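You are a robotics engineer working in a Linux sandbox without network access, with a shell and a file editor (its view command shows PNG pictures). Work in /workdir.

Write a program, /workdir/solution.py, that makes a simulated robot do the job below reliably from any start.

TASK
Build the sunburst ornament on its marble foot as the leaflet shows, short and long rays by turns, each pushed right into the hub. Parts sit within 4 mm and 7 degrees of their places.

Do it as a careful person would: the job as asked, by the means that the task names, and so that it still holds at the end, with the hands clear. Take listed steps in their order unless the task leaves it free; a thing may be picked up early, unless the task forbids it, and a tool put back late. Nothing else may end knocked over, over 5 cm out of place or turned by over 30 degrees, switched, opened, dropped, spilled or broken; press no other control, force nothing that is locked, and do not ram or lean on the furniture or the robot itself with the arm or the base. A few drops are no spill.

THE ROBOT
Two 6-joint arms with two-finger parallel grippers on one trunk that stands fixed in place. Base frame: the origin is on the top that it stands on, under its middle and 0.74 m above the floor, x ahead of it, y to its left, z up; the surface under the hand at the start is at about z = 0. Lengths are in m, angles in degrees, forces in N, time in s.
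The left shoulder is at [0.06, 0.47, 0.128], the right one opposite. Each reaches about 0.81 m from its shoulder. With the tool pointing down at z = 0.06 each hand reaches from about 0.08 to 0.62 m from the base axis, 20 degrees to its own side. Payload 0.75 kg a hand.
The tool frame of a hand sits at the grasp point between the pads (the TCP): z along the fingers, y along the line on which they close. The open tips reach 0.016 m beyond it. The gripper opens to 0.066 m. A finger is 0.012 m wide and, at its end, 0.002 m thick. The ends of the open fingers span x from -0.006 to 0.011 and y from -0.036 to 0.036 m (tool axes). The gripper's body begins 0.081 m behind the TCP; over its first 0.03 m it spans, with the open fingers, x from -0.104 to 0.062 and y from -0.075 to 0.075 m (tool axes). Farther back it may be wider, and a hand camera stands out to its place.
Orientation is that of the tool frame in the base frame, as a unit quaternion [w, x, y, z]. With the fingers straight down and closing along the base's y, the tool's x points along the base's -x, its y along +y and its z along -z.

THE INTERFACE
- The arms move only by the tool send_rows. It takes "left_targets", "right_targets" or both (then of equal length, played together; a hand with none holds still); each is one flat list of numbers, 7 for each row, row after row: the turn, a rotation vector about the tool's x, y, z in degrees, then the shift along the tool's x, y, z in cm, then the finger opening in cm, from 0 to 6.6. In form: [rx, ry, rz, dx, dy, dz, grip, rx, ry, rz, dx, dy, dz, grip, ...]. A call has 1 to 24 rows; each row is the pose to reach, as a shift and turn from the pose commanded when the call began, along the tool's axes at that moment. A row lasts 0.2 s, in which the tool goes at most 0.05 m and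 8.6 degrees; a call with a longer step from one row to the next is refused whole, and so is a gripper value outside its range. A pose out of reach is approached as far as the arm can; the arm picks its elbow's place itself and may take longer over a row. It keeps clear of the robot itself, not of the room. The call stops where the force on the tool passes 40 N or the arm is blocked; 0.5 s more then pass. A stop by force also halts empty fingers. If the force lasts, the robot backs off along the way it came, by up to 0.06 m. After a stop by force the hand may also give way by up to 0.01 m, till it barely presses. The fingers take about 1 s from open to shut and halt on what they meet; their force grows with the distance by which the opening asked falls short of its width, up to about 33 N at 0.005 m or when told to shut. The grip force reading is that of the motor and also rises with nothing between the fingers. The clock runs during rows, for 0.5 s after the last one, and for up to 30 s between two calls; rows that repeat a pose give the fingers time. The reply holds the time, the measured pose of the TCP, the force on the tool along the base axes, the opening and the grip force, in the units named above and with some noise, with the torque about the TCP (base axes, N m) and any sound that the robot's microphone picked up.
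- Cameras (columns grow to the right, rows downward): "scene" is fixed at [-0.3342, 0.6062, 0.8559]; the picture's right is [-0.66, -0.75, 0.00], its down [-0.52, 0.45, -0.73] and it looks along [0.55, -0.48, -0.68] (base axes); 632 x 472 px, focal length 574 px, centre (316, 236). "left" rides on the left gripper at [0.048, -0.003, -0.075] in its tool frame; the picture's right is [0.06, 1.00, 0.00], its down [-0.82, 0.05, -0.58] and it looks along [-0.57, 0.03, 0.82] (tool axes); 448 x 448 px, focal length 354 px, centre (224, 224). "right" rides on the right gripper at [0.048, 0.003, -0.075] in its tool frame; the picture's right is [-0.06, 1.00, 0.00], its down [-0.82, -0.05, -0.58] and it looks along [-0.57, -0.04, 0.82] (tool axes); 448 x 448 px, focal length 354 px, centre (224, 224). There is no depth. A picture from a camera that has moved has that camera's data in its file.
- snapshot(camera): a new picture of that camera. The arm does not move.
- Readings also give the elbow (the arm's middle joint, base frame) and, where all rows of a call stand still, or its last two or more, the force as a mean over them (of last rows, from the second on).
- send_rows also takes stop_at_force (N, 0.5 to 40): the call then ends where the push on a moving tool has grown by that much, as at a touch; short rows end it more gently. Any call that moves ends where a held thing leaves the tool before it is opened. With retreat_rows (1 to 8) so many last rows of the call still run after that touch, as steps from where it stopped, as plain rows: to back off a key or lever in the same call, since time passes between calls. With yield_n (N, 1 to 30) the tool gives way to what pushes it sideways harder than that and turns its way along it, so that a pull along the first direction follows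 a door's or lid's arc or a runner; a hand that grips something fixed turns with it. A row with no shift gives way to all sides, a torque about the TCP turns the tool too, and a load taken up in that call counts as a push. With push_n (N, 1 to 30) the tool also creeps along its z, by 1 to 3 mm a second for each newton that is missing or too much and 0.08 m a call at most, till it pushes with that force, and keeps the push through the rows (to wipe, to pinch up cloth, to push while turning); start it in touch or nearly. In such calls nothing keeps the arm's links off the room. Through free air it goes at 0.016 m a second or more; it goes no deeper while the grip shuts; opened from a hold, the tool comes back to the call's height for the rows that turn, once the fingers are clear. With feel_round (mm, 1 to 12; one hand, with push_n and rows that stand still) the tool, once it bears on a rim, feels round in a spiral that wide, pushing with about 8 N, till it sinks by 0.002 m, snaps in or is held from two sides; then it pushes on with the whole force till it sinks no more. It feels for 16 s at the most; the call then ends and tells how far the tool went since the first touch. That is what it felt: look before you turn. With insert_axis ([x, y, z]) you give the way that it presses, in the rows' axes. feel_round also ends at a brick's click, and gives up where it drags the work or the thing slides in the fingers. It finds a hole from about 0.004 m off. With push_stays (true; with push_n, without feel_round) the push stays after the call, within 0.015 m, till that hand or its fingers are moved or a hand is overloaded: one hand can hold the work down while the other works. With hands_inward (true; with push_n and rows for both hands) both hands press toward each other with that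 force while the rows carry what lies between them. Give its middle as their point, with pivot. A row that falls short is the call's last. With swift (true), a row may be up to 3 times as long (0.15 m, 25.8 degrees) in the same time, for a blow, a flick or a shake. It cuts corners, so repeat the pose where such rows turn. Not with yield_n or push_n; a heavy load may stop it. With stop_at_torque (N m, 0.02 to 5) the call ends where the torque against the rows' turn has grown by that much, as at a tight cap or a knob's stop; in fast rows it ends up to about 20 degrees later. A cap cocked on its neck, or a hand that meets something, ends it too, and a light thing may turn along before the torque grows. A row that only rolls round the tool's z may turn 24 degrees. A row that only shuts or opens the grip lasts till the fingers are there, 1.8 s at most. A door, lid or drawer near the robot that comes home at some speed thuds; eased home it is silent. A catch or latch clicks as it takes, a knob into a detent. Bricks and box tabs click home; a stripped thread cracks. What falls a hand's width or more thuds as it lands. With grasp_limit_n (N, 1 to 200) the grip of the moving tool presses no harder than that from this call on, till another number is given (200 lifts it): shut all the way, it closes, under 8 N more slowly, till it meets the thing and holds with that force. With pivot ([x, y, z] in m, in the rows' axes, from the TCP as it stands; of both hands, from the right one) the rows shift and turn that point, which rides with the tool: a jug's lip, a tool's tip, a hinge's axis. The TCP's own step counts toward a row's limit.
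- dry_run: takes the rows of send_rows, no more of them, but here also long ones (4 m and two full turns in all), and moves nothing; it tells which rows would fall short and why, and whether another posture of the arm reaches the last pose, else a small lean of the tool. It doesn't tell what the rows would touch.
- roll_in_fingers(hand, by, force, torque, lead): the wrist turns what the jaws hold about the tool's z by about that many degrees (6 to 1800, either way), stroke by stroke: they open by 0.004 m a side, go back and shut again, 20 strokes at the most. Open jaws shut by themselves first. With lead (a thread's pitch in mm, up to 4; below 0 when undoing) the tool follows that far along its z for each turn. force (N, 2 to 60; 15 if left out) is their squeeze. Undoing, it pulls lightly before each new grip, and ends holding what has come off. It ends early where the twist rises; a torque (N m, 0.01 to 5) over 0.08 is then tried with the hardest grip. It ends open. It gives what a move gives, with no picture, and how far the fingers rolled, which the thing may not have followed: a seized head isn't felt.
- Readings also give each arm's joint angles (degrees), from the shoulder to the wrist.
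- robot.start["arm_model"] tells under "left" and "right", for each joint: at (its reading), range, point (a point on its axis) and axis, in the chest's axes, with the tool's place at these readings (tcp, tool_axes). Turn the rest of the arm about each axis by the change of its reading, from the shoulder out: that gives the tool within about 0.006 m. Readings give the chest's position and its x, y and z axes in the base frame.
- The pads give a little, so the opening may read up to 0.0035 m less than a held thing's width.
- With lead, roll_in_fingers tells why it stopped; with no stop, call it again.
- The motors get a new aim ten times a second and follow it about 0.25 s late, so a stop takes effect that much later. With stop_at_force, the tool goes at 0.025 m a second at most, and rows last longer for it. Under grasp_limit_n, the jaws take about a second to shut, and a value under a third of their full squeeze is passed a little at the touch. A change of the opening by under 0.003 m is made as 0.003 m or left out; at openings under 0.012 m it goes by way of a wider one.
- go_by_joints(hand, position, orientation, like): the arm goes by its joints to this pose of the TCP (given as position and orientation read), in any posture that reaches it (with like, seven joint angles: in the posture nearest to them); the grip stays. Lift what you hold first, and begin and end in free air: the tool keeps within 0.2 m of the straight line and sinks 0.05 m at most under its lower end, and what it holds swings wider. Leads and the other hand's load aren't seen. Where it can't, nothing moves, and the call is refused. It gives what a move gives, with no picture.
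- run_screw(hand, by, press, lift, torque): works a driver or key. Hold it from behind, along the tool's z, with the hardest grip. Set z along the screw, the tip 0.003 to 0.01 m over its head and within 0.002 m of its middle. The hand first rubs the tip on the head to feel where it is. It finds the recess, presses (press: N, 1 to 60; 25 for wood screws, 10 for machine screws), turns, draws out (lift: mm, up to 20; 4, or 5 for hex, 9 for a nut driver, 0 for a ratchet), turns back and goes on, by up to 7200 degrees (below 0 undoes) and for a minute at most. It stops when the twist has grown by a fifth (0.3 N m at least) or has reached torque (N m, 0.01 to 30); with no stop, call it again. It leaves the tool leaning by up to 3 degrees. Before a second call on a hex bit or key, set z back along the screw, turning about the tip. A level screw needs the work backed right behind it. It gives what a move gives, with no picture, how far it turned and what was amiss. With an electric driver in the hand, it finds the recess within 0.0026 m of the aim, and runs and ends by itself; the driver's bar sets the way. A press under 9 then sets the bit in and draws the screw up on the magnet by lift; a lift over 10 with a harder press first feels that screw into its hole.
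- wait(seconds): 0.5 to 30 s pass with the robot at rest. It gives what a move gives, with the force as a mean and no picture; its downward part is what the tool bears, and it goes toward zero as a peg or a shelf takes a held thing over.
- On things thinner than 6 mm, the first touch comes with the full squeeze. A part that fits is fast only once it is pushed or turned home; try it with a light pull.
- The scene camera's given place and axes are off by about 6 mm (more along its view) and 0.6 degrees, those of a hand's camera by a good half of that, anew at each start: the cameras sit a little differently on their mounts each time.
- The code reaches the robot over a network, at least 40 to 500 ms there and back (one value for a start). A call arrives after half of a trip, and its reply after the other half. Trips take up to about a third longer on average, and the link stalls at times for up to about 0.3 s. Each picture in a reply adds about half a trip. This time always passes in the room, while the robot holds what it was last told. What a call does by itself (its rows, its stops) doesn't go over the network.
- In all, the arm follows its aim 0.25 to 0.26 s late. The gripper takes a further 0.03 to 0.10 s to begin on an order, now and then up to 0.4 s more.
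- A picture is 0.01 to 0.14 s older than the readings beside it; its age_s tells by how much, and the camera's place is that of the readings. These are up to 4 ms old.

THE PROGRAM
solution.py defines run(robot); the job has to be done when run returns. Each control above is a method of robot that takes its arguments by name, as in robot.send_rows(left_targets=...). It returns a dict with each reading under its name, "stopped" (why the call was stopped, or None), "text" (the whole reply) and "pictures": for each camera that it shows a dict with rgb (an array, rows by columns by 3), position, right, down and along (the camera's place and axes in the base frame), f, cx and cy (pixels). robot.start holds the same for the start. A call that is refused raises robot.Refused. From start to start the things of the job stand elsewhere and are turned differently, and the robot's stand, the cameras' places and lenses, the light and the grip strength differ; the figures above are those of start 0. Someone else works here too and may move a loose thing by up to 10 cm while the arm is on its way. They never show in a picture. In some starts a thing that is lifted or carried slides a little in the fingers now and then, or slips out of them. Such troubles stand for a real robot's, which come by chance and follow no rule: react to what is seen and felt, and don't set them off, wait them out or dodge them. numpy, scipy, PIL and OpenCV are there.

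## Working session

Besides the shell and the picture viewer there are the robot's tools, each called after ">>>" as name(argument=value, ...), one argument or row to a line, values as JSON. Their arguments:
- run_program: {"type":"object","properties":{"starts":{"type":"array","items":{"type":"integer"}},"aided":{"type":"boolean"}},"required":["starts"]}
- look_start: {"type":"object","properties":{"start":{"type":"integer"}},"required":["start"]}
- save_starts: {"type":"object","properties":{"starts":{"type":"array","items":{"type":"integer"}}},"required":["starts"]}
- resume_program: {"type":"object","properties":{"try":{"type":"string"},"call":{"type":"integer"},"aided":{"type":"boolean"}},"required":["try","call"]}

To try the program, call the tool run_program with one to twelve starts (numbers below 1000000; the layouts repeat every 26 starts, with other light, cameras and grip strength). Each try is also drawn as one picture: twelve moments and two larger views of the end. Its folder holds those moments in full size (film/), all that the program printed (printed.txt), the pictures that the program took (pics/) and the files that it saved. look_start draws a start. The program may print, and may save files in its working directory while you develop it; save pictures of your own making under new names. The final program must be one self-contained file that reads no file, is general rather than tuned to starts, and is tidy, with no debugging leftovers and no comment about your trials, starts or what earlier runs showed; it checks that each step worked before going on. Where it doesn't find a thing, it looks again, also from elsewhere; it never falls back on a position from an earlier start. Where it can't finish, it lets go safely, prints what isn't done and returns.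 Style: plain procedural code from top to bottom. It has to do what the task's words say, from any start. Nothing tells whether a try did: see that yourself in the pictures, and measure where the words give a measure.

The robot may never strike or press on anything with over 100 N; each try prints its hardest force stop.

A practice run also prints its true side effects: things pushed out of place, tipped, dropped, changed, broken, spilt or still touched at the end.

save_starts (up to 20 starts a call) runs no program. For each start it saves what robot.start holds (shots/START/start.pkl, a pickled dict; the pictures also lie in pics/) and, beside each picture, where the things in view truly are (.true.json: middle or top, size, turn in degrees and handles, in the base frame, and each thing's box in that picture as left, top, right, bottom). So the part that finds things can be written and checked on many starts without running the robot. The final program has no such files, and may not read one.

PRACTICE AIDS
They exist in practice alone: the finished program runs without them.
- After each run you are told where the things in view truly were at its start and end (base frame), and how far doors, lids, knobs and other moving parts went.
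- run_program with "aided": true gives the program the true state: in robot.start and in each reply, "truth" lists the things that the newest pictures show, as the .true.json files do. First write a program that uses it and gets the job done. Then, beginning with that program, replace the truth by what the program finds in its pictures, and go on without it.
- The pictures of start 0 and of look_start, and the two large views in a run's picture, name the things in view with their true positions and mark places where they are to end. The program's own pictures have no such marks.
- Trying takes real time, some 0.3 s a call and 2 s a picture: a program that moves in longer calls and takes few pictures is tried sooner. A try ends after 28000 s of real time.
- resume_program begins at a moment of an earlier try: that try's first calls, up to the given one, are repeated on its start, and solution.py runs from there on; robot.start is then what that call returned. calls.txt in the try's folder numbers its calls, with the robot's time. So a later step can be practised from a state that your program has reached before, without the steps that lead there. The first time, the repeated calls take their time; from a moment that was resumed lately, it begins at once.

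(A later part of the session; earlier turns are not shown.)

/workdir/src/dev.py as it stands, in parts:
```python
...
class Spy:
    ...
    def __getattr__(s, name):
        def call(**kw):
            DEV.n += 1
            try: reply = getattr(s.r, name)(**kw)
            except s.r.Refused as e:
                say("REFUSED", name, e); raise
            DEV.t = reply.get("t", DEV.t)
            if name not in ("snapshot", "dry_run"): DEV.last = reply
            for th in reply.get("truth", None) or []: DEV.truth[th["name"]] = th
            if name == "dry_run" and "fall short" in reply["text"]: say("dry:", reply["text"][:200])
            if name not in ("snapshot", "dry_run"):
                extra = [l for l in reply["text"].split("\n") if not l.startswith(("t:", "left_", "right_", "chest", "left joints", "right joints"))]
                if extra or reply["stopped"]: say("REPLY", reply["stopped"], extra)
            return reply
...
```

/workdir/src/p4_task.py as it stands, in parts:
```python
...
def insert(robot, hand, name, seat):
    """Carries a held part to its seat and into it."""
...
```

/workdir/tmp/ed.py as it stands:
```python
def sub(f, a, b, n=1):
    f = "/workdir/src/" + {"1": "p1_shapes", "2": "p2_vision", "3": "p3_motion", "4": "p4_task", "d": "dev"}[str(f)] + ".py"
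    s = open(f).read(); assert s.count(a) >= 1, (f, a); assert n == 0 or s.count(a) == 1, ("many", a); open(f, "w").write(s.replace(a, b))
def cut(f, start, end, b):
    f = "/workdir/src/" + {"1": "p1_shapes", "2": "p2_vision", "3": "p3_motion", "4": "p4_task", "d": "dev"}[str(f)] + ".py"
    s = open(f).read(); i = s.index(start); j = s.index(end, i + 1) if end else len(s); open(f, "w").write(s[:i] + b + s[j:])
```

```bash
cd /workdir && grep -v " pic " runs/019_start21/dev.txt | sed -n '/PICK hub/,$p' | sed -n '41,75p' | cut -c1-230; echo; grep -v " pic " runs/019_start7/dev.txt | grep -B9 -A3 "left the tool" | head -16| cut -c1-200; grep -v " pic " runs/019_start1/dev.txt | grep -B5 -A1 "REPLY" | cut -c1-200
```

```text
[190 t340 r513]    mouth [ 1.41  0.37 17.46] (entry 20) tilt 0.3 +-0.22 F [-0.5, 0.4, 2.8] off [ 0.11  0.16  0.29 -0.01  0.29  0.19] w 17.7
[191 t341 r515]    mouth [-3.19 -0.8  26.81] (entry 20) tilt 0.7 +-0.22 F [2.2, -1.7, -7.4] off [-0.09  0.1  -0.32 -2.43 -0.14  2.08] w 17.7
[194 t349 r524] go move_to_view right [ 44.  37.  98.  87.  92. 126.] cost 5.6 best 5.6 of 93
[196 t349 r530]    seen  [-0.47  1.63 30.72] tilt 1.5 +-0.38
[196 t349 r530] TROUBLE Failed("the left arm doesn't reach that far") lost set()
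[196 t349 r530] CHECKPOINT recovered
[196 t349 r530] PASS hub left
[198 t354 r537] go hold_out left [ -67.   -2.  132. -146.   31.  -32.] cost 8.9 best 8.9 of 37
[200 t358 r542] grip right 36 -> 35.4 mm 0.2 N
[202 t363 r550] go close_on right [ 60.   0. 104.  45.  46. 122.] cost 6.3 best 6.3 of 34
[204 t367 r556] creep 1 calls; miss [-0.23 -0.42 -0.03] rot [ 0.18 -0.23  0.11]
[206 t374 r567] grip right 0 -> 32.3 mm 25.5 N
[207 t380 r571] grip left 31 -> 19.0 mm 0.0 N
[208 t382 r573] REPLY stopped in row 6 (left hand): the force on the tool passed its limit at 40 N (the readings are from after the stop) (hand on the other arm); the commanded pose is now the measured one ['stops so far: 1, the h
[209 t383 r574] REPLY None ['stops so far: 1, the hardest at 40 N']
[209 t383 r574] TROUBLE Failed('the left arm stopped: stopped in row 6 (left hand): the force on the tool passed its limit at 40 N (the readings are from after the stop) (hand on the other arm); the commanded pose is now the measu
[209 t383 r574] CHECKPOINT recovered
[209 t383 r574] INSERT hub right
[209 t383 r575] TROUBLE Failed('the right arm finds no way there') lost set()
[209 t383 r575] CHECKPOINT recovered
[209 t383 r575] INSERT hub right
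[209 t383 r577] TROUBLE Failed('the right arm finds no way there') lost set()
[209 t383 r577] CHECKPOINT recovered
[210 t387 r580] REPLY stopped in row 7 (left hand): the force on the tool passed its limit at 40 N (the readings are from after the stop) (hand on the other arm); the commanded pose is now the measured one ['stops so far: 2, the h
[211 t388 r581] REPLY None ['stops so far: 2, the hardest at 40 N']
Traceback (most recent call last):
  File "solution.py", line 1832, in run
    (dev_main if "dev_main" in globals() else _run)(Spy(robot))
    ~~~~~~~~~~~~~~~~~~~~~~~~~~~~~~~~~~~~~~~~~~~~~~~^^^^^^^^^^^^
  File "solution.py", line 1700, in run
    park(robot, hand)
    ~~~~^^^^^^^^^^^^^
  File "solution.py", line 1140, in park
    take_route(robot, hand, path)
    ~~~~~~~~~~^^^^^^^^^^^^^^^^^^^

[294 t456 r725] grip left 19 -> 18.8 mm 0.0 N
[297 t458 r732]    seen  [0.51 0.21 0.19] tilt 3.0 +-0.34
[297 t458 r732] FITTED short ray 0 hub [0.51 0.21 0.19] True hub [  0.07   0.1  125.8 ] rot [-0.15 -0.68 -0.14]
[297 t458 r732] CHECKPOINT fitted short ray 0
[297 t458 r733] PICK long ray 2 right
[298 t462 r736] grip right 31 -> 30.6 mm 0.0 N
[301 t469 r743] go close_on right [ 53. -20. 126. -19.  76.  96.] cost 1.3 best 1.3 of 705
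[303 t472 r747] creep 1 calls; miss [ 0.87 -0.6  -0.71] rot [ 0.25  0.29 -0.16]
[305 t474 r751] grip right 0 -> 11.6 mm 24.0 N
[306 t476 r753] REPLY stopped in row 5 (right hand): the held thing left the tool; the commanded pose is now the measured one ['stopped in row 5 (right hand): the held thing left the tool; the command
[307 t477 r753] TROUBLE Failed('the right arm stopped: stopped in row 5 (right hand): the held thing left the tool; the commanded pose is now the measured one') lost set()
[308 t478 r754] grip right 30 -> 30.0 mm 0.0 N
[308 t478 r754] CHECKPOINT recovered
[308 t478 r754] SEARCH long ray 2
[113 t194 r265] go close_on right [  67.   50.   61.   84.   40. -100.] cost 5.0 best 5.0 of 12
[117 t201 r272] creep 3 calls; miss [-0.2  -0.7   1.01] rot [ 0.1  -0.08 -0.19]
[119 t203 r276] grip right 0 -> 17.6 mm 33.3 N
[121 t205 r281]   in hand pad [-1.04 -0.58 10.93] lean -70 roll -0 w 17.6
[121 t205 r281] INSERT hub right
[123 t207 r284] REPLY stopped in row 2 (right hand): the force on the tool passed its limit at 40 N (the readings are from after the stop); the commanded pose is now the measured one ['stops so far: 1
[124 t208 r285] REPLY None ['stops so far: 1, the hardest at 40 N']
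[124 t208 r285] TROUBLE Failed('the right arm stopped: stopped in row 2 (right hand): the force on the tool passed its limit at 40 N (the readings are from after the stop); the commanded pose is now t
[124 t208 r285] CHECKPOINT recovered
[124 t208 r285] INSERT hub right
[126 t210 r288] REPLY stopped in row 4 (right hand): the force on the tool passed its limit at 40 N (the readings are from after the stop); the commanded pose is now the measured one ['stops so far: 2
[127 t211 r289] REPLY None ['stops so far: 2, the hardest at 40 N']
[127 t211 r289] TROUBLE Failed('the right arm stopped: stopped in row 4 (right hand): the force on the tool passed its limit at 40 N (the readings are from after the stop); the commanded pose is now t
[127 t211 r289] CHECKPOINT recovered
[127 t211 r289] INSERT hub right
[129 t214 r293] REPLY None ['stops so far: 2, the hardest at 40 N']
[129 t214 r293]    mouth [ 0.26 -0.14 34.51] (entry 20) tilt 0.5 +-0.39 F [4.5, 11.9, -7.4] off [ 0.02 -0.65 -0.19 -0.51 -0.33  0.54] w 17.6
[129 t214 r293] go insert right [  75.   -4.  130.  140.   21. -147.] cost 2.9 best 2.9 of 1
[131 t218 r298] REPLY None ['stops so far: 2, the hardest at 40 N']
[132 t219 r300] REPLY None ['stops so far: 2, the hardest at 40 N']
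[132 t219 r300] grip left 66 -> 66.0 mm 0.0 N
[132 t219 r300] go move_to_view left [-48.  39.  83. -75. 105. -26.] cost 3.3 best 3.3 of 69
[134 t219 r304]    seen  [-0.55  0.2  36.39] tilt 0.8 +-0.26
[135 t223 r307] REPLY None ['stops so far: 2, the hardest at 40 N']
[135 t223 r307]    mouth [ 0.76  0.51 21.76] (entry 20) tilt 0.2 +-0.26 F [-0.3, -0.1, 3.7] off [-0.2   0.02 -0.13 -1.27  0.44  0.92] w 17.6
[136 t225 r310] REPLY None ['stops so far: 2, the hardest at 40 N']
[136 t225 r310]    mouth [ 0.46  1.27 21.94] (entry 20) tilt 0.4 +-0.26 F [-1.5, -0.5, 2.1] off [ 0.13 -0.07  0.11  0.52  0.32 -0.37] w 17.6
[137 t227 r312] REPLY None ['stops so far: 2, the hardest at 40 N']
[137 t227 r312]    mouth [-0.24  0.85 23.85] (entry 20) tilt 0.2 +-0.26 F [1.0, -0.3, 4.1] off [ 0.05  0.06  0.07 -0.23  0.11 -0.03] w 17.6
[138 t228 r314] REPLY None ['stops so far: 2, the hardest at 40 N']
[138 t228 r314]    mouth [-0.12 -0.05 22.37] (entry 20) tilt 0.2 +-0.26 F [0.9, -0.1, 4.1] off [ 0.24 -0.17 -0.05  0.66 -0.54 -0.53] w 17.6
[138 t228 r314] creep 4 calls; miss [0.55 0.04 0.34] rot [-0.3  -0.12  0.06]
[140 t228 r319]    seen  [-0.13  0.   22.4 ] tilt 0.2 +-0.21
[141 t232 r320] REPLY None ['stops so far: 2, the hardest at 40 N']
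[141 t232 r320]    mouth [ 0.52  0.53 15.38] (entry 20) tilt 0.3 +-0.21 F [-0.1, 0.3, 3.4] off [ 0.11  0.19 -0.06  0.06  0.04 -0.4 ] w 17.6
[142 t232 r323]    seen  [ 0.41  0.51 15.43] tilt 0.3 +-0.19
[143 t234 r326] REPLY None ['stops so far: 2, the hardest at 40 N']
[143 t234 r326]    mouth [0.55 0.26 7.49] (entry 20) tilt 0.1 +-0.19 F [-0.3, 0.6, 3.8] off [ 0.06  0.19 -0.09  0.03  0.02 -0.19] w 17.6
[144 t235 r329] REPLY None ['stops so far: 2, the hardest at 40 N']
[144 t235 r329]    mouth [-0.25  0.36  0.13] (entry 20) tilt 0.4 +-0.19 F [-0.7, -0.2, 4.8] off [ 0.08  0.24  0.04  0.06  0.01 -0.43] w 17.6
[145 t235 r331]    seen  [-0.5   0.39  0.53] tilt 0.5 +-0.65
[146 t238 r335] REPLY None ['stops so far: 2, the hardest at 40 N']
[146 t238 r335] grip right 32 -> 31.5 mm 0.1 N
[147 t240 r338] REPLY None ['stops so far: 2, the hardest at 40 N']
[149 t240 r343]    seen  [-0.08  0.5   0.38] tilt 0.8 +-0.30
[149 t240 r343] FITTED hub foot [-0.08  0.5   0.38] True hub [ -0.6    0.38 125.38] rot [ 0.17 -0.75  0.11]
[149 t240 r343] CHECKPOINT fitted hub
[149 t240 r345] PICK short ray 1 right
[150 t245 r349] REPLY None ['stops so far: 2, the hardest at 40 N']
[150 t245 r349] grip right 31 -> 31.5 mm 0.1 N
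[152 t250 r353] REPLY None ['stops so far: 2, the hardest at 40 N']
[152 t250 r353] go close_on right [ 65. -35. 144.  -5.  50.  13.] cost 1.6 best 1.6 of 203
[154 t253 r358] REPLY None ['stops so far: 2, the hardest at 40 N']
[155 t255 r359] REPLY None ['stops so far: 2, the hardest at 40 N']
[155 t255 r359] creep 2 calls; miss [-0.23  0.77 -1.26] rot [-0.1   0.35  0.25]
[157 t257 r363] REPLY None ['stops so far: 2, the hardest at 40 N']
[157 t257 r363] grip right 0 -> 11.4 mm 32.9 N
[158 t259 r366] REPLY None ['stops so far: 2, the hardest at 40 N']
[159 t259 r368]   in hand pad [-0.44 -0.14 66.13] lean -19 roll 0 w 11.4
[159 t259 r368] INSERT short ray 1 right
[161 t264 r374] REPLY None ['stops so far: 2, the hardest at 40 N']
[161 t264 r374]    mouth [ 0.36 -0.48 43.23] (entry 22) tilt 0.2 +-0.63 F [-4.9, -8.0, -5.1] off [ 0.12  0.07  0.1  -0.17 -0.38  0.26] w 11.4
[161 t264 r374] go insert right [ 67.  -7. 100.  31.  63. -89.] cost 0.5 best 0.5 of 26
[163 t267 r378] REPLY None ['stops so far: 2, the hardest at 40 N']
[163 t267 r378] go move_to_view left [-49.  16. 106. -87.  79. -61.] cost 3.0 best 3.0 of 105
[165 t267 r383]    seen  [ 0.82  0.07 44.68] tilt 0.2 +-0.20
[166 t270 r386] REPLY None ['stops so far: 2, the hardest at 40 N']
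[166 t270 r386]    mouth [ 0.16 -1.32 25.24] (entry 22) tilt 0.1 +-0.17 F [0.3, -0.9, 4.3] off [-0.23  0.11 -0.06  0.17  0.05 -0.29] w 11.4
[167 t272 r388] REPLY None ['stops so far: 2, the hardest at 40 N']
[167 t272 r388]    mouth [ 0.29 -0.47 24.41] (entry 22) tilt 0.1 +-0.17 F [1.1, -0.3, 4.2] off [-0.05 -0.04 -0.07 -0.02  0.03  0.1 ] w 11.4
[167 t272 r388] creep 2 calls; miss [0.01 0.51 0.63] rot [-0.09 -0.01 -0.08]
[169 t272 r393]    seen  [ 0.43 -0.47 24.25] tilt 0.1 +-0.13
[170 t275 r396] REPLY None ['stops so far: 2, the hardest at 40 N']
[170 t275 r396]    mouth [-0.5  -0.46 15.72] (entry 22) tilt 0.1 +-0.12 F [1.7, 0.3, 5.3] off [-0.17 -0.06 -0.04  0.07  0.25 -0.11] w 11.4
[171 t275 r399]    seen  [-0.5  -0.45 15.63] tilt 0.1 +-0.12
[172 t278 r402] REPLY None ['stops so far: 2, the hardest at 40 N']
[172 t278 r402]    mouth [ 0.12 -0.22  7.17] (entry 22) tilt 0.0 +-0.12 F [0.9, 0.9, 5.5] off [-0.01  0.09 -0.06 -0.01  0.01  0.02] w 11.4
[173 t279 r405] REPLY None ['stops so far: 2, the hardest at 40 N']
[173 t279 r405]    mouth [-1.5   0.18  0.53] (entry 22) tilt 0.2 +-0.11 F [1.0, -1.9, 7.7] off [ 0.05  0.21  0.2  -0.04 -0.13 -0.19] w 11.4
[174 t279 r407]    seen  [-0.8   0.17  0.64] tilt 1.0 +-0.40
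[175 t282 r411] REPLY None ['stops so far: 2, the hardest at 40 N']
[175 t282 r411] grip right 25 -> 25.3 mm 0.0 N
[176 t284 r413] REPLY None ['stops so far: 2, the hardest at 40 N']
[178 t284 r419]    seen  [-0.58  0.05  1.04] tilt 3.5 +-0.23
[178 t284 r419] FITTED short ray 1 hub [-0.58  0.05  1.04] True hub [ -0.23   0.42 125.27] rot [0.05 0.19 0.05]
[178 t284 r419] CHECKPOINT fitted short ray 1
[178 t284 r423] PICK short ray 0 left
[179 t290 r426] REPLY None ['stops so far: 2, the hardest at 40 N']
[179 t290 r426] grip left 31 -> 31.0 mm 0.2 N
[180 t293 r429] REPLY None ['stops so far: 2, the hardest at 40 N']
[181 t296 r433] REPLY None ['stops so far: 2, the hardest at 40 N']
[183 t300 r436] REPLY None ['stops so far: 2, the hardest at 40 N']
[184 t303 r439] REPLY None ['stops so far: 2, the hardest at 40 N']
[184 t303 r439] go close_on left [-68.  44.  59. -46.  48.  68.] cost 2.2 best 2.2 of 46
[186 t306 r443] REPLY None ['stops so far: 2, the hardest at 40 N']
[187 t308 r445] REPLY None ['stops so far: 2, the hardest at 40 N']
[188 t310 r446] REPLY None ['stops so far: 2, the hardest at 40 N']
[189 t312 r448] REPLY None ['stops so far: 2, the hardest at 40 N']
[189 t312 r448] creep 4 calls; miss [ 1.02 -1.83 -0.17] rot [ 0.2   0.11 -0.18]
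[191 t314 r453] REPLY None ['stops so far: 2, the hardest at 40 N']
[191 t314 r453] grip left 0 -> 11.4 mm 33.1 N
[192 t316 r455] REPLY None ['stops so far: 2, the hardest at 40 N']
[193 t316 r457]   in hand pad [ 1.24 -0.49 64.5 ] lean -49 roll -0 w 11.4
[193 t316 r457] INSERT short ray 0 left
[195 t321 r462] REPLY None ['stops so far: 2, the hardest at 40 N']
[195 t321 r462]    mouth [-6.83  1.53 40.04] (entry 22) tilt 0.9 +-1.50 F [7.8, -11.9, 1.4] off [-0.23  0.02 -0.6  -0.78 -0.51 -0.35] w 11.4
[195 t321 r462] go insert left [-59.  17.  77. -49. 101. 136.] cost 0.4 best 0.4 of 19
[197 t324 r466] REPLY None ['stops so far: 2, the hardest at 40 N']
[198 t326 r468] REPLY None ['stops so far: 2, the hardest at 40 N']
[198 t326 r468] grip right 66 -> 65.3 mm 0.0 N
[198 t326 r468] go move_to_view right [ 73. -10. 107.  28.  49.  43.] cost 4.2 best 4.2 of 32
[200 t326 r472]    seen  [-7.66  4.17 41.66] tilt 2.1 +-2.03
[202 t334 r483] REPLY None ['stops so far: 2, the hardest at 40 N']
[203 t337 r487] REPLY None ['stops so far: 2, the hardest at 40 N']
[203 t337 r487] go move_to_view right [ 49.  37.  94.  98. 102.  96.] cost 5.2 best 5.2 of 13
[205 t337 r493]    seen  [-8.09  0.59 41.25] tilt 2.9 +-0.93
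[207 t345 r501] REPLY None ['stops so far: 2, the hardest at 40 N']
[207 t345 r501] go move_to_view right [ 60.  -6. 132. 106.  48.  -6.] cost 6.8 best 6.8 of 31
[209 t345 r506]    seen  [-8.44 -0.78 41.76] tilt 1.4 +-0.53
[211 t352 r513] REPLY None ['stops so far: 2, the hardest at 40 N']
[211 t352 r513] go move_to_view right [ 46.  22. 113. 102.  88.  94.] cost 8.6 best 8.6 of 10
[213 t352 r517]    seen  [-8.52 -1.01 42.43] tilt 1.6 +-0.37
[214 t355 r520] REPLY None ['stops so far: 2, the hardest at 40 N']
[214 t355 r520]    mouth [-6.27  1.49 21.66] (entry 22) tilt 0.7 +-0.30 F [0.0, 2.3, 6.0] off [-0.3   0.03 -1.   -0.47 -0.02 -0.51] w 11.4
[215 t357 r523] REPLY None ['stops so far: 2, the hardest at 40 N']
[215 t357 r523]    mouth [-5.31  0.78 21.49] (entry 22) tilt 0.6 +-0.30 F [-1.1, 4.1, 3.4] off [-0.18  0.13 -1.1  -0.38  0.29 -0.3 ] w 11.4
[216 t359 r527] REPLY None ['stops so far: 2, the hardest at 40 N']
[216 t359 r527]    mouth [-3.86 -1.4  21.67] (entry 22) tilt 0.7 +-0.29 F [-3.7, 7.7, 1.2] off [ 0.05 -0.08 -0.77 -0.12  0.11 -0.12] w 11.4
[217 t361 r529] REPLY None ['stops so far: 2, the hardest at 40 N']
[217 t361 r529]    mouth [-0.5  -0.83 23.48] (entry 22) tilt 0.5 +-0.29 F [1.0, -1.0, 4.3] off [ 0.13 -0.4   0.28 -0.01 -0.26  0.2 ] w 11.4
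[217 t361 r529] creep 4 calls; miss [ 0.6  -0.4   1.65] rot [ 0.31 -0.3  -0.21]
[219 t361 r533]    seen  [-1.41 -1.29 23.83] tilt 0.4 +-0.58
[220 t364 r536] REPLY None ['stops so far: 2, the hardest at 40 N']
[220 t364 r536]    mouth [-1.23 -0.77 24.21] (entry 22) tilt 0.4 +-0.58 F [1.4, -1.0, 4.1] off [ 0.06  0.1  -0.35 -0.03  0.16  0.27] w 11.4
[221 t366 r539] REPLY None ['stops so far: 2, the hardest at 40 N']
[221 t366 r539]    mouth [ 0.04  0.59 25.35] (entry 22) tilt 0.2 +-0.59 F [2.0, -2.1, 4.2] off [-0.04  0.1  -0.03 -0.06  0.08  0.09] w 11.4
[221 t366 r539] creep 2 calls; miss [ 0.11 -0.03 -0.68] rot [-0.06  0.16 -0.07]
[223 t366 r543]    seen  [-0.02  0.66 25.35] tilt 0.2 +-0.47
[224 t369 r545] REPLY None ['stops so far: 2, the hardest at 40 N']
[224 t369 r545]    mouth [ 0.04 -0.09 17.43] (entry 22) tilt 0.2 +-0.45 F [1.2, -1.0, 4.6] off [-0.04  0.09 -0.    0.03 -0.11 -0.15] w 11.4
< truncated lines 191-292 >
...506 r745] go move_to_view right [73. -1. 94. 29. 55. 95.] cost 5.8 best 5.8 of 3
[304 t506 r750]    seen  [ 2.3   3.06 40.99] tilt 0.4 +-0.27
[305 t510 r752] REPLY None ['stops so far: 2, the hardest at 40 N']
[305 t510 r752]    mouth [ 1.01  1.61 24.31] (entry 22) tilt 0.3 +-0.25 F [-5.9, 10.9, 0.8] off [ 0.   -0.19  0.74 -0.24 -0.25  0.55] w 4.4
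[306 t511 r754] REPLY None ['stops so far: 2, the hardest at 40 N']
[306 t511 r754]    mouth [ 1.02  0.82 23.99] (entry 22) tilt 0.1 +-0.25 F [-5.1, 11.5, 1.0] off [ 0.1  -0.06  0.56 -0.26  0.    0.24] w 4.4
[307 t513 r756] REPLY None ['stops so far: 2, the hardest at 40 N']
[307 t513 r756]    mouth [ 1.26  0.4  24.74] (entry 22) tilt 0.0 +-0.25 F [-6.1, 10.1, 0.6] off [ 0.07  0.04  0.37 -0.16 -0.06  0.26] w 4.4
[308 t515 r758] REPLY None ['stops so far: 2, the hardest at 40 N']
[308 t515 r758]    mouth [-0.25 -0.49 24.46] (entry 22) tilt 0.1 +-0.25 F [-6.6, 10.5, 0.0] off [ 0.09  0.02 -0.05 -0.03  0.17 -0.03] w 4.4
[308 t515 r758] creep 4 calls; miss [-0.44  0.04  0.63] rot [-0.09 -0.06  0.03]
[310 t515 r762]    seen  [-0.35 -0.52 24.49] tilt 0.0 +-0.20
[311 t518 r764] REPLY None ['stops so far: 2, the hardest at 40 N']
[311 t518 r764]    mouth [-0.18  0.38 16.7 ] (entry 22) tilt 0.4 +-0.19 F [-4.6, 8.5, 0.9] off [-0.13  0.21 -0.42  0.11  0.34 -0.32] w 4.4
[312 t518 r766]    seen  [-0.17  0.37 16.68] tilt 0.4 +-0.19
[313 t520 r769] REPLY None ['stops so far: 2, the hardest at 40 N']
[313 t520 r769]    mouth [0.13 0.35 7.48] (entry 22) tilt 0.4 +-0.18 F [-6.9, 11.3, 1.1] off [-0.09  0.14 -0.24  0.04  0.21 -0.45] w 4.4
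[314 t522 r772] REPLY None ['stops so far: 2, the hardest at 40 N']
[314 t522 r772]    mouth [ 1.26  0.34 -1.1 ] (entry 22) tilt 0.4 +-0.18 F [-8.0, 16.0, 2.4] off [-0.11  0.31 -0.27  0.07  0.12 -0.31] w 4.4
[315 t522 r775]    seen  [0.63 0.31 0.23] tilt 2.1 +-0.45
[316 t524 r779] REPLY None ['stops so far: 2, the hardest at 40 N']
[316 t524 r779] grip left 18 -> 18.5 mm 0.0 N
[317 t526 r783] REPLY None ['stops so far: 2, the hardest at 40 N']
[319 t526 r786]    seen  [0.6  0.11 0.09] tilt 3.3 +-0.26
[319 t526 r786] FITTED short ray 2 hub [0.6  0.11 0.09] True hub [ -0.55   0.3  125.32] rot [-0.34 -0.85 -0.15]
[319 t526 r786] CHECKPOINT fitted short ray 2
[319 t526 r788] PICK long ray 2 right
[320 t531 r792] REPLY None ['stops so far: 2, the hardest at 40 N']
[320 t531 r792] grip right 31 -> 30.4 mm 0.0 N
[322 t535 r795] REPLY None ['stops so far: 2, the hardest at 40 N']
[322 t535 r795] go close_on right [ 55. -17. 123. -12.  87. 135.] cost 1.3 best 1.3 of 607
[324 t538 r800] REPLY None ['stops so far: 2, the hardest at 40 N']
[324 t538 r800] creep 1 calls; miss [ 0.27 -0.82  0.77] rot [ 0.14 -0.29  0.29]
[326 t540 r803] REPLY None ['stops so far: 2, the hardest at 40 N']
[326 t540 r803] grip right 0 -> 11.4 mm 32.5 N
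[327 t542 r806] REPLY None ['stops so far: 2, the hardest at 40 N']
[328 t542 r807]   in hand pad [ 0.8   0.66 99.02] lean -19 roll -0 w 11.4
[328 t542 r807] INSERT long ray 2 right
[330 t547 r813] REPLY None ['stops so far: 2, the hardest at 40 N']
[331 t552 r817] REPLY None ['stops so far: 2, the hardest at 40 N']
[331 t552 r817]    mouth [ 2.51  0.44 41.97] (entry 22) tilt 0.5 +-1.46 F [2.5, -2.3, 4.2] off [ 0.31 -0.    0.04  0.81 -0.4  -0.82] w 11.4
[331 t552 r817] go insert right [  60.  -31.  139.   74.   33. -101.] cost 0.7 best 0.7 of 25
[333 t555 r822] REPLY None ['stops so far: 2, the hardest at 40 N']
[334 t558 r824] REPLY None ['stops so far: 2, the hardest at 40 N']
[334 t558 r824] grip left 66 -> 66.0 mm 0.1 N
[334 t558 r824] go move_to_view left [-54.  35.  63. -65.  99. -72.] cost 2.9 best 2.9 of 111
[336 t558 r828]    seen  [15.05  3.74 42.9 ] tilt 6.2 +-2.51
[338 t563 r833] REPLY None ['stops so far: 2, the hardest at 40 N']
[338 t563 r833] go move_to_view left [ -53.   44.   62.  -73.   99. -154.] cost 5.2 best 5.2 of 103
[340 t563 r837]    seen  [16.55  4.19 43.47] tilt 4.6 +-1.81
[342 t571 r843] REPLY None ['stops so far: 2, the hardest at 40 N']
[342 t571 r843] go move_to_view left [-56.  28.  69. -57.  95. -27.] cost 6.9 best 6.9 of 87
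[344 t571 r848]    seen  [16.94  4.1  41.09] tilt 5.9 +-2.10
[346 t578 r856] REPLY None ['stops so far: 2, the hardest at 40 N']
[346 t578 r856] go move_to_view left [ -50.   39.   80.  -85.   94. -139.] cost 8.4 best 8.4 of 81
[348 t578 r862]    seen  [ 6.77  1.16 44.24] tilt 1.4 +-0.19
[349 t582 r866] REPLY None ['stops so far: 2, the hardest at 40 N']
[349 t582 r866]    mouth [ 2.42  0.87 23.86] (entry 22) tilt 0.2 +-0.17 F [-1.9, -7.8, -1.4] off [ 0.19 -0.14 -0.29 -0.37  0.01  0.26] w 11.4
[350 t584 r870] REPLY None ['stops so far: 2, the hardest at 40 N']
[350 t584 r870]    mouth [ 0.53  0.65 25.43] (entry 22) tilt 0.4 +-0.17 F [-1.8, -7.6, -1.3] off [-0.14  0.14  0.24  1.22  0.26 -1.14] w 11.4
[351 t586 r874] REPLY None ['stops so far: 2, the hardest at 40 N']
[351 t586 r874]    mouth [ 1.63  1.05 24.78] (entry 22) tilt 0.4 +-0.17 F [-2.1, -6.9, -1.7] off [ 0.17 -0.06  0.16  0.94 -0.11 -0.75] w 11.4
[352 t588 r879] REPLY None ['stops so far: 2, the hardest at 40 N']
[352 t588 r879]    mouth [ 1.59  0.1  25.72] (entry 22) tilt 0.2 +-0.17 F [-1.1, -7.3, -2.5] off [ 0.3   0.14 -0.06  0.55 -0.38 -0.41] w 11.4
[352 t588 r879] creep 4 calls; miss [ 1.18  0.46 -1.19] rot [-0.17  0.16  0.03]
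[354 t588 r883]    seen  [ 1.82  0.   25.69] tilt 0.3 +-0.22
[355 t592 r886] REPLY None ['stops so far: 2, the hardest at 40 N']
[355 t592 r886]    mouth [ 0.76 -0.46 24.77] (entry 22) tilt 0.2 +-0.21 F [-2.5, -7.7, -1.0] off [-0.22  0.09 -0.09  0.2   0.27 -0.11] w 11.4
[356 t594 r889] REPLY None ['stops so far: 2, the hardest at 40 N']
[356 t594 r889]    mouth [ 1.42 -0.34 24.  ] (entry 22) tilt 0.3 +-0.21 F [-1.4, -7.7, -1.6] off [-0.16 -0.11 -0.01  0.3   0.17 -0.32] w 11.4
[357 t595 r893] REPLY None ['stops so far: 2, the hardest at 40 N']
[357 t595 r893]    mouth [ 0.41  0.56 25.13] (entry 22) tilt 0.1 +-0.21 F [-1.5, -7.8, -1.2] off [ 0.02  0.05  0.02  0.28  0.08 -0.22] w 11.4
[358 t597 r896] REPLY None ['stops so far: 2, the hardest at 40 N']
[358 t597 r896]    mouth [-0.04 -0.69 25.45] (entry 22) tilt 0.1 +-0.21 F [-2.5, -7.7, -0.8] off [-0.14  0.19 -0.15 -0.12  0.13  0.19] w 11.4
[358 t597 r896] creep 4 calls; miss [-0.41  0.64 -0.33] rot [ 0.04 -0.08 -0.17]
[360 t597 r903]    seen  [-0.12 -0.31 25.06] tilt 0.1 +-0.19
[361 t601 r906] REPLY None ['stops so far: 2, the hardest at 40 N']
[361 t601 r906]    mouth [-0.73  0.44 16.04] (entry 22) tilt 0.2 +-0.19 F [-2.4, -8.0, -1.8] off [ 0.02 -0.14 -0.03 -0.63  0.04  0.58] w 11.4
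[362 t601 r908]    seen  [-0.66  0.48 16.09] tilt 0.3 +-0.18
[363 t603 r914] REPLY None ['stops so far: 2, the hardest at 40 N']
[363 t603 r914]    mouth [-1.02  0.49  6.75] (entry 22) tilt 0.3 +-0.18 F [-4.3, -6.7, -2.5] off [ 0.15 -0.17 -0.08 -0.98 -0.15  0.65] w 11.4
[364 t605 r918] REPLY None ['stops so far: 2, the hardest at 40 N']
[364 t605 r918]    mouth [-7.19  1.48  2.7 ] (entry 22) tilt 1.2 +-0.17 F [-2.4, -15.9, 4.9] off [ 0.48  0.53  0.22 -0.88 -0.54  0.19] w 11.4
[365 t605 r920]    seen  [-0.74  2.89  2.74] tilt 1.5 +-0.49
[366 t607 r925] REPLY None ['stops so far: 2, the hardest at 40 N']
[366 t607 r925]    mouth [-6.4   1.33  2.01] (entry 22) tilt 0.9 +-0.49 F [-5.6, -14.1, 5.3] off [ 0.2   0.47  0.28 -0.57 -0.12 -0.15] w 11.4
[367 t607 r927]    seen  [-0.3   2.91  1.99] tilt 2.5 +-0.62
[368 t609 r932] REPLY None ['stops so far: 2, the hardest at 40 N']
[368 t609 r932] grip right 25 -> 25.3 mm 0.0 N
[369 t611 r934] REPLY None ['stops so far: 2, the hardest at 40 N']
[371 t611 r939]    seen  [-1.35  2.64  1.72] tilt 4.3 +-0.75
[371 t611 r939] FITTED long ray 2 hub [-1.35  2.64  1.72] True hub [  1.14   0.14 125.73] rot [-1.31  2.37  0.23]
[371 t611 r939] CHECKPOINT fitted long ray 2
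[371 t611 r940] PICK long ray 0 left
[372 t616 r942] REPLY None ['stops so far: 2, the hardest at 40 N']
[372 t616 r942] grip left 31 -> 31.0 mm 0.1 N
[373 t620 r946] REPLY None ['stops so far: 2, the hardest at 40 N']
[374 t624 r950] REPLY None ['stops so far: 2, the hardest at 40 N']
[376 t627 r953] REPLY None ['stops so far: 2, the hardest at 40 N']
[376 t627 r953] go close_on left [-66.  43.  67. -80.  32. -85.] cost 3.1 best 3.1 of 60
[378 t630 r957] REPLY None ['stops so far: 2, the hardest at 40 N']
[379 t632 r959] REPLY None ['stops so far: 2, the hardest at 40 N']
[379 t632 r959] creep 2 calls; miss [-0.35 -0.19  0.58] rot [-0.13  0.22 -0.21]
[381 t634 r962] REPLY None ['stops so far: 2, the hardest at 40 N']
[381 t634 r962] grip left 0 -> 11.4 mm 33.0 N
[382 t636 r964] REPLY None ['stops so far: 2, the hardest at 40 N']
[383 t636 r966]   in hand pad [ 1.89  0.12 98.82] lean 69 roll -0 w 11.2
[383 t636 r966] INSERT long ray 0 left
[385 t641 r972] REPLY None ['stops so far: 2, the hardest at 40 N']
[385 t641 r972]    mouth [-1.33  0.83 42.57] (entry 22) tilt 0.4 +-0.70 F [9.4, -9.2, -2.1] off [-0.22 -0.35  0.25 -0.2  -0.6  -0.22] w 11.2
[385 t641 r972] go insert left [-47.  14. 102. -70. 107. -13.] cost 0.6 best 0.6 of 22
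[387 t646 r979] REPLY None ['stops so far: 2, the hardest at 40 N']
[388 t648 r981] REPLY None ['stops so far: 2, the hardest at 40 N']
[388 t648 r981] grip right 66 -> 65.3 mm 0.0 N
[388 t648 r981] go move_to_view right [51. 23. 92. 78. 84. 79.] cost 3.9 best 3.9 of 41
[390 t648 r985]    seen  [-1.3   0.11 43.68] tilt 0.9 +-0.24
[391 t652 r988] REPLY None ['stops so far: 2, the hardest at 40 N']
[391 t652 r988]    mouth [-1.19  0.92 25.04] (entry 22) tilt 0.2 +-0.22 F [-6.7, 8.8, -0.2] off [-0.16 -0.14  0.07 -0.12 -0.17  0.08] w 11.4
[392 t653 r991] REPLY None ['stops so far: 2, the hardest at 40 N']
[392 t653 r991]    mouth [ 1.05  0.83 25.04] (entry 22) tilt 0.1 +-0.22 F [-6.6, 8.7, 0.8] off [ 0.02 -0.03  0.37 -0.11  0.    0.18] w 11.4
[393 t655 r993] REPLY None ['stops so far: 2, the hardest at 40 N']
[393 t655 r993]    mouth [ 0.26  0.3  24.98] (entry 22) tilt 0.1 +-0.22 F [-6.4, 8.1, 1.5] off [ 0.02 -0.02  0.17 -0.07 -0.01  0.16] w 11.4
[393 t655 r993] creep 3 calls; miss [-0.12 -0.29 -0.24] rot [-0.11 -0.05 -0.04]
[395 t655 r998]    seen  [ 0.3   0.28 24.85] tilt 0.1 +-0.17
[396 t658 r1001] REPLY None ['stops so far: 2, the hardest at 40 N']
[396 t658 r1001]    mouth [-0.65  0.52 15.84] (entry 22) tilt 0.2 +-0.16 F [-5.4, 8.7, -0.3] off [-0.04 -0.03 -0.07 -0.01  0.14  0.06] w 11.4
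[397 t658 r1003]    seen  [-0.23  0.35 15.15] tilt 0.3 +-1.99
[398 t661 r1010] REPLY None ['stops so far: 2, the hardest at 40 N']
[398 t661 r1010]    mouth [ 0.45 -0.68  6.75] (entry 22) tilt 0.0 +-1.99 F [-7.1, 8.6, 0.8] off [ 0.09  0.08 -0.03  0.06  0.05  0.07] w 11.4
[399 t662 r1013] REPLY None ['stops so far: 2, the hardest at 40 N']
[399 t662 r1013]    mouth [ 0.4  -0.22 -0.01] (entry 22) tilt 0.2 +-1.99 F [-7.9, 13.7, 3.2] off [-0.1   0.27 -0.15 -0.01 -0.2  -0.08] w 11.4
[400 t662 r1016]    seen  [0.37 0.22 0.18] tilt 0.6 +-1.96
[401 t666 r1023] REPLY None ['stops so far: 2, the hardest at 40 N']
[401 t666 r1023] grip left 25 -> 25.3 mm 0.1 N
[402 t668 r1027] REPLY None ['stops so far: 2, the hardest at 40 N']
[404 t668 r1033]    seen  [ 0.77 -0.27  0.06] tilt 4.0 +-0.35
[404 t668 r1033] FITTED long ray 0 hub [ 0.77 -0.27  0.06] True hub [ -0.     0.46 125.73] rot [-0.26  0.59 -0.07]
[404 t668 r1033] CHECKPOINT fitted long ray 0
[404 t668 r1034] PICK long ray 1 right
[405 t672 r1037] REPLY None ['stops so far: 2, the hardest at 40 N']
[405 t672 r1037] grip right 31 -> 30.4 mm 0.1 N
[407 t678 r1043] REPLY None ['stops so far: 2, the hardest at 40 N']
[407 t678 r1043] go close_on right [ 68.  -2. 113. -19.  94. 148.] cost 1.6 best 1.6 of 686
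[409 t681 r1048] REPLY None ['stops so far: 2, the hardest at 40 N']
[409 t681 r1048] creep 1 calls; miss [-0.59 -0.4   0.5 ] rot [ 0.02 -0.14 -0.29]
[411 t683 r1051] REPLY None ['stops so far: 2, the hardest at 40 N']
[411 t683 r1051] grip right 0 -> 11.4 mm 33.3 N
[412 t685 r1054] REPLY None ['stops so far: 2, the hardest at 40 N']
[413 t685 r1055]   in hand pad [ 1.19  0.87 99.32] lean -28 roll -1 w 11.4
[413 t685 r1055] INSERT long ray 1 right
[415 t691 r1064] REPLY None ['stops so far: 2, the hardest at 40 N']
[416 t695 r1070] REPLY None ['stops so far: 2, the hardest at 40 N']
[416 t695 r1070]    mouth [-1.35 -3.53 39.55] (entry 22) tilt 0.8 +-1.67 F [0.7, 0.7, 4.8] off [ 0.03 -0.52  0.09 -0.87 -0.2   0.6 ] w 11.4
[416 t695 r1070] go insert right [ 69.  18.  56.  28.  98. -75.] cost 0.8 best 0.8 of 12
[418 t697 r1073] REPLY None ['stops so far: 2, the hardest at 40 N']
[419 t699 r1075] REPLY None ['stops so far: 2, the hardest at 40 N']
[419 t699 r1075] grip left 66 -> 65.3 mm 0.0 N
[419 t699 r1075] go move_to_view left [-45.  24.  97. -77.  99.  21.] cost 3.0 best 3.0 of 46
[421 t699 r1080]    seen  [-1.51 -3.39 39.15] tilt 1.0 +-0.18
[422 t703 r1083] REPLY None ['stops so far: 2, the hardest at 40 N']
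[422 t703 r1083]    mouth [ 1.53  2.4  24.13] (entry 22) tilt 0.2 +-0.17 F [8.4, 17.9, 7.2] off [ 0.28 -0.   -0.12  0.07 -0.22  0.59] w 11.4
[423 t705 r1085] REPLY None ['stops so far: 2, the hardest at 40 N']
[423 t705 r1085]    mouth [ 1.42  2.   24.42] (entry 22) tilt 0.4 +-0.17 F [7.7, 18.6, 7.0] off [ 0.1  -0.06  0.08  0.29 -0.29  0.34] w 11.4
[424 t706 r1088] REPLY None ['stops so far: 2, the hardest at 40 N']
[424 t706 r1088]    mouth [ 0.23  0.39 24.82] (entry 22) tilt 0.2 +-0.17 F [8.3, 18.8, 7.2] off [ 0.02 -0.24  0.36  0.04 -0.33 -0.02] w 11.4
[424 t706 r1088] creep 3 calls; miss [ 0.49 -0.   -0.04] rot [-0.2   0.1  -0.01]
[426 t706 r1092]    seen  [ 0.3   0.23 24.55] tilt 0.2 +-0.14
[427 t710 r1097] REPLY None ['stops so far: 2, the hardest at 40 N']
[427 t710 r1097]    mouth [-0.11  1.04 15.9 ] (entry 22) tilt 0.3 +-0.14 F [6.9, 18.1, 6.3] off [-0.02  0.15 -0.28  0.23  0.29  0.21] w 11.4
[428 t710 r1099]    seen  [-0.11  0.47 16.24] tilt 1.0 +-0.33
[429 t712 r1105] REPLY None ['stops so far: 2, the hardest at 40 N']
[429 t712 r1105]    mouth [-0.5  -1.77  9.49] (entry 22) tilt 0.6 +-0.32 F [6.8, 17.0, 5.9] off [ 0.17  0.13  0.05 -0.64 -0.11  0.09] w 11.4
[430 t713 r1109] REPLY None ['stops so far: 2, the hardest at 40 N']
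[430 t713 r1109]    mouth [-1.53 -1.32  1.4 ] (entry 22) tilt 0.8 +-0.32 F [7.2, 15.8, 6.1] off [ 0.23  0.11  0.25 -0.73 -0.08  0.04] w 11.4
[431 t713 r1112]    seen  [-0.29 -0.48  1.39] tilt 2.4 +-0.49
[432 t716 r1117] REPLY None ['stops so far: 2, the hardest at 40 N']
[432 t716 r1117] grip right 25 -> 25.3 mm 0.0 N
[433 t718 r1119] REPLY None ['stops so far: 2, the hardest at 40 N']
[435 t718 r1123]    seen  [ 0.07 -0.69  0.83] tilt 3.2 +-0.21
[435 t718 r1123] FITTED long ray 1 hub [ 0.07 -0.69  0.83] True hub [ -1.22   0.46 125.55] rot [-0.37 -0.99  0.13]
[435 t718 r1123] CHECKPOINT fitted long ray 1
[436 t724 r1127] REPLY None ['stops so far: 2, the hardest at 40 N']
[437 t730 r1132] REPLY None ['stops so far: 2, the hardest at 40 N']
[437 t730 r1132]    foot on None [135.81  -0.78  -0.47] rot [  0.07  -0.04 -90.41]
```

View /workdir/runs/019_start21/film.png

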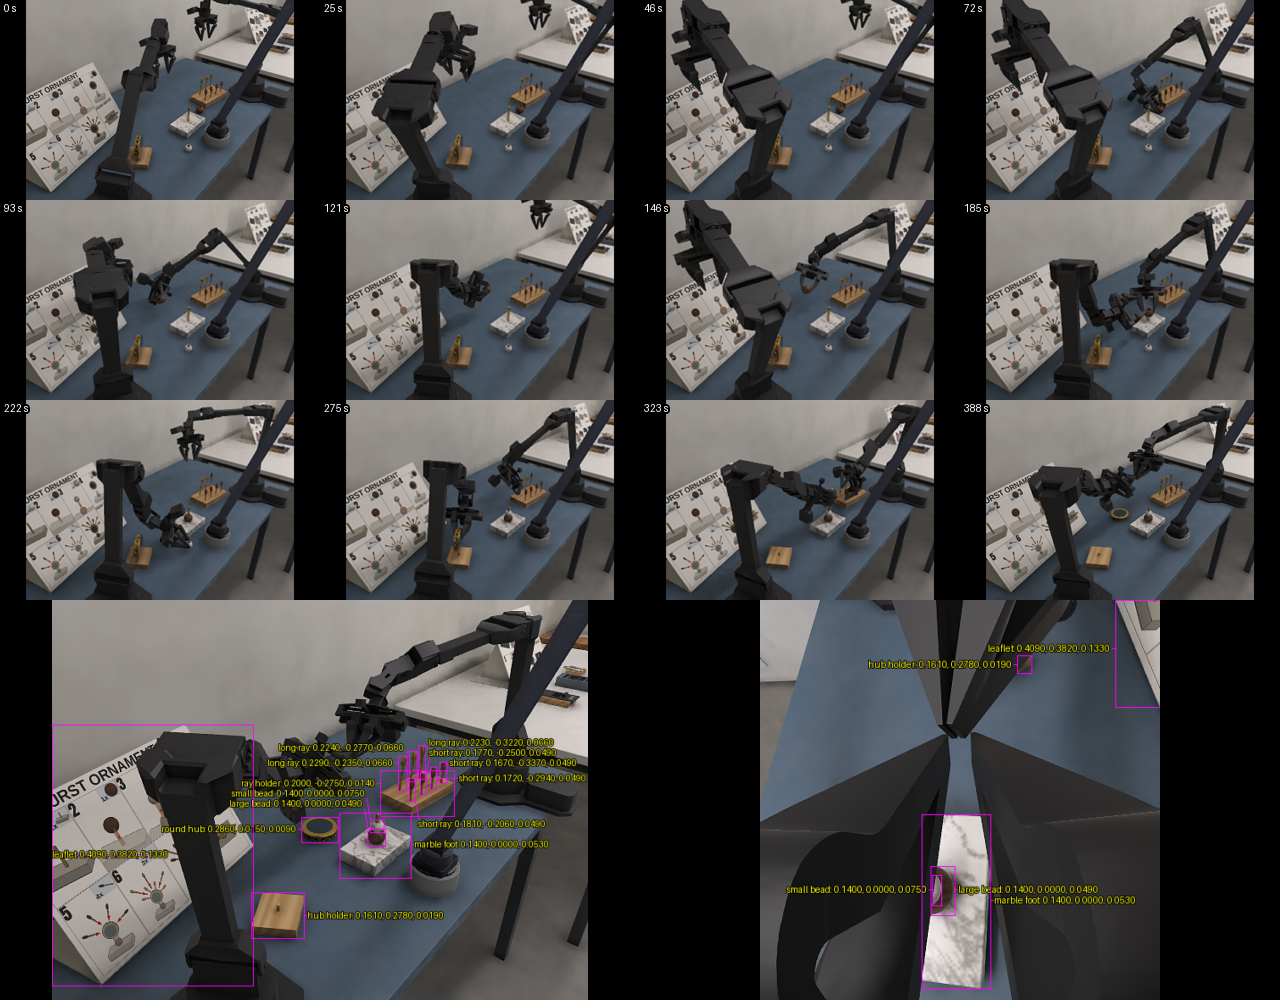

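```bash
cd /workdir && python3 - <<'E'
import sys; sys.path.insert(0,'tmp')
from ed import *
sub('d','"left joints", "right joints"))]','"left joints", "right joints", "stops so far"))]')
E
cat > tmp/lg.sh <<'E'
#!/bin/bash
# lg.sh run from to [pattern]: compact log
awk -v a=$2 -v b=$3 '{n=substr($1,2)+0} n>=a && n<=b' /workdir/runs/$1/dev.txt | grep -v "stops so far: ., the hardest at .. N'\]$" | grep -E "${4:-.}" | sed -E 's/ t[0-9]+ r[0-9]+\]/]/; s/ off \[.*\] w/ w/; s/\(entry [0-9]+\) //; s/(leaflet|hubH|rH|largebead|smallbead):[0-9.\/]+ ?//g' | tr -s ' ' | cut -c1-${W:-190}
E
chmod +x tmp/lg.sh; grep -n -E "PICK|TROUBLE" runs/019_start24/dev.txt | tail -6 | cut -c1-100; tmp/lg.sh 019_start24 305 345 "pic|seen|go|in hand"
```

```text
331:[286 t483 r732] PICK long ray 2 right
374:[321 t540 r819] PICK long ray 0 left
418:[367 t624 r933] TROUBLE Failed("the long ray can't be lined up") lost set()
456:[396 t664 r1006] TROUBLE Failed("the long ray can't be lined up") lost set()
482:[418 t697 r1064] TROUBLE Failed("the long ray can't be lined up") lost set()
508:[439 t723 r1114] TROUBLE Failed("the long ray can't be lined up") lost set()
[308] pic 308 left foot:0.85/2 hub:0.70/9 hub:0.74/1 sr0:0.74/2 sr1:0.68/1 sr3:0.78/3 lr2:0.78/3
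[309] pic 309 right sr0:0.63/1 sr2:0.55/1 sr3:0.66/1 lr2:0.67/0 lr2:0.71/0 lr2:0.67/0
[309] seen [ 1.29 1. 24.15] tilt 0.4 +-0.16
[311] pic 311 left foot:0.86/2 hub:0.73/3 hub:0.75/0 sr0:0.78/1 sr1:0.68/0 sr3:0.81/1 lr2:0.76/3 lr2:0.79/1
[312] pic 312 right sr0:0.70/0 sr2:0.49/0 sr3:0.60/1 lr2:0.69/0 lr2:0.72/0 lr2:0.72/0
[312] seen [-0.57 0.12 24.61] tilt 0.2 +-0.14
[314] pic 314 left foot:0.87/2 hub:0.73/2 hub:0.74/0 sr0:0.78/1 sr1:0.69/0 sr3:0.78/1 lr2:0.78/1
[314] seen [-0.35 0.36 16.52] tilt 0.2 +-0.13
[317] pic 317 left foot:0.83/3 hub:0.73/1 hub:0.74/0 sr0:0.75/2 sr1:0.75/1 sr3:0.78/2 lr2:0.77/0 lr2:0.77/0
[317] seen [-0.74 0.87 0.25] tilt 2.1 +-0.47
[320] pic 320 right hub:0.56/0 hub:0.63/0 hub:0.57/0 sr0:0.75/15 sr2:0.45/0 sr3:0.57/7 lr2:0.61/2 lr2:0.60/2 lr2:0.60/1
[321] pic 321 left foot:0.86/3 hub:0.74/5 hub:0.75/0 sr0:0.72/6 sr1:0.72/1 sr3:0.78/1 lr2:0.81/2
[321] seen [-0.54 0.3 -0.42] tilt 3.6 +-0.21
[327] go close_on left [-65. 39. 60. -42. 52. 63.] cost 2.6 best 2.6 of 82
[328] pic 328 left lr0:0.75/11 lr0:0.77/1 lr1:0.82/0
[333] pic 333 left lr0:0.52/2 lr0:0.70/3 lr0:0.53/1 lr1:0.85/9
[336] pic 336 left lr0:0.70/4 lr0:0.67/2 lr1:0.85/0
[336] in hand pad [ 0.35 -0.24 101.23] lean -54 roll -0 w 11.5
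[338] go insert left [ -53. -12. 151. -130. 72. 157.] cost 3.0 best 3.0 of 15
[342] go move_to_view right [ 73. 32. 46. 11. 101. -84.] cost 3.3 best 3.3 of 109
[343] pic 343 right foot:0.86/9 hub:0.78/2 sr0:0.62/4 sr2:0.77/1 sr3:0.73/1 lr0:0.69/10 lr0:0.62/2
[344] pic 344 left lr0:0.60/1 lr0:0.64/1 lr0:0.65/0
[344] seen [ 8.71 -1.51 42.62] tilt 4.6 +-0.31
```

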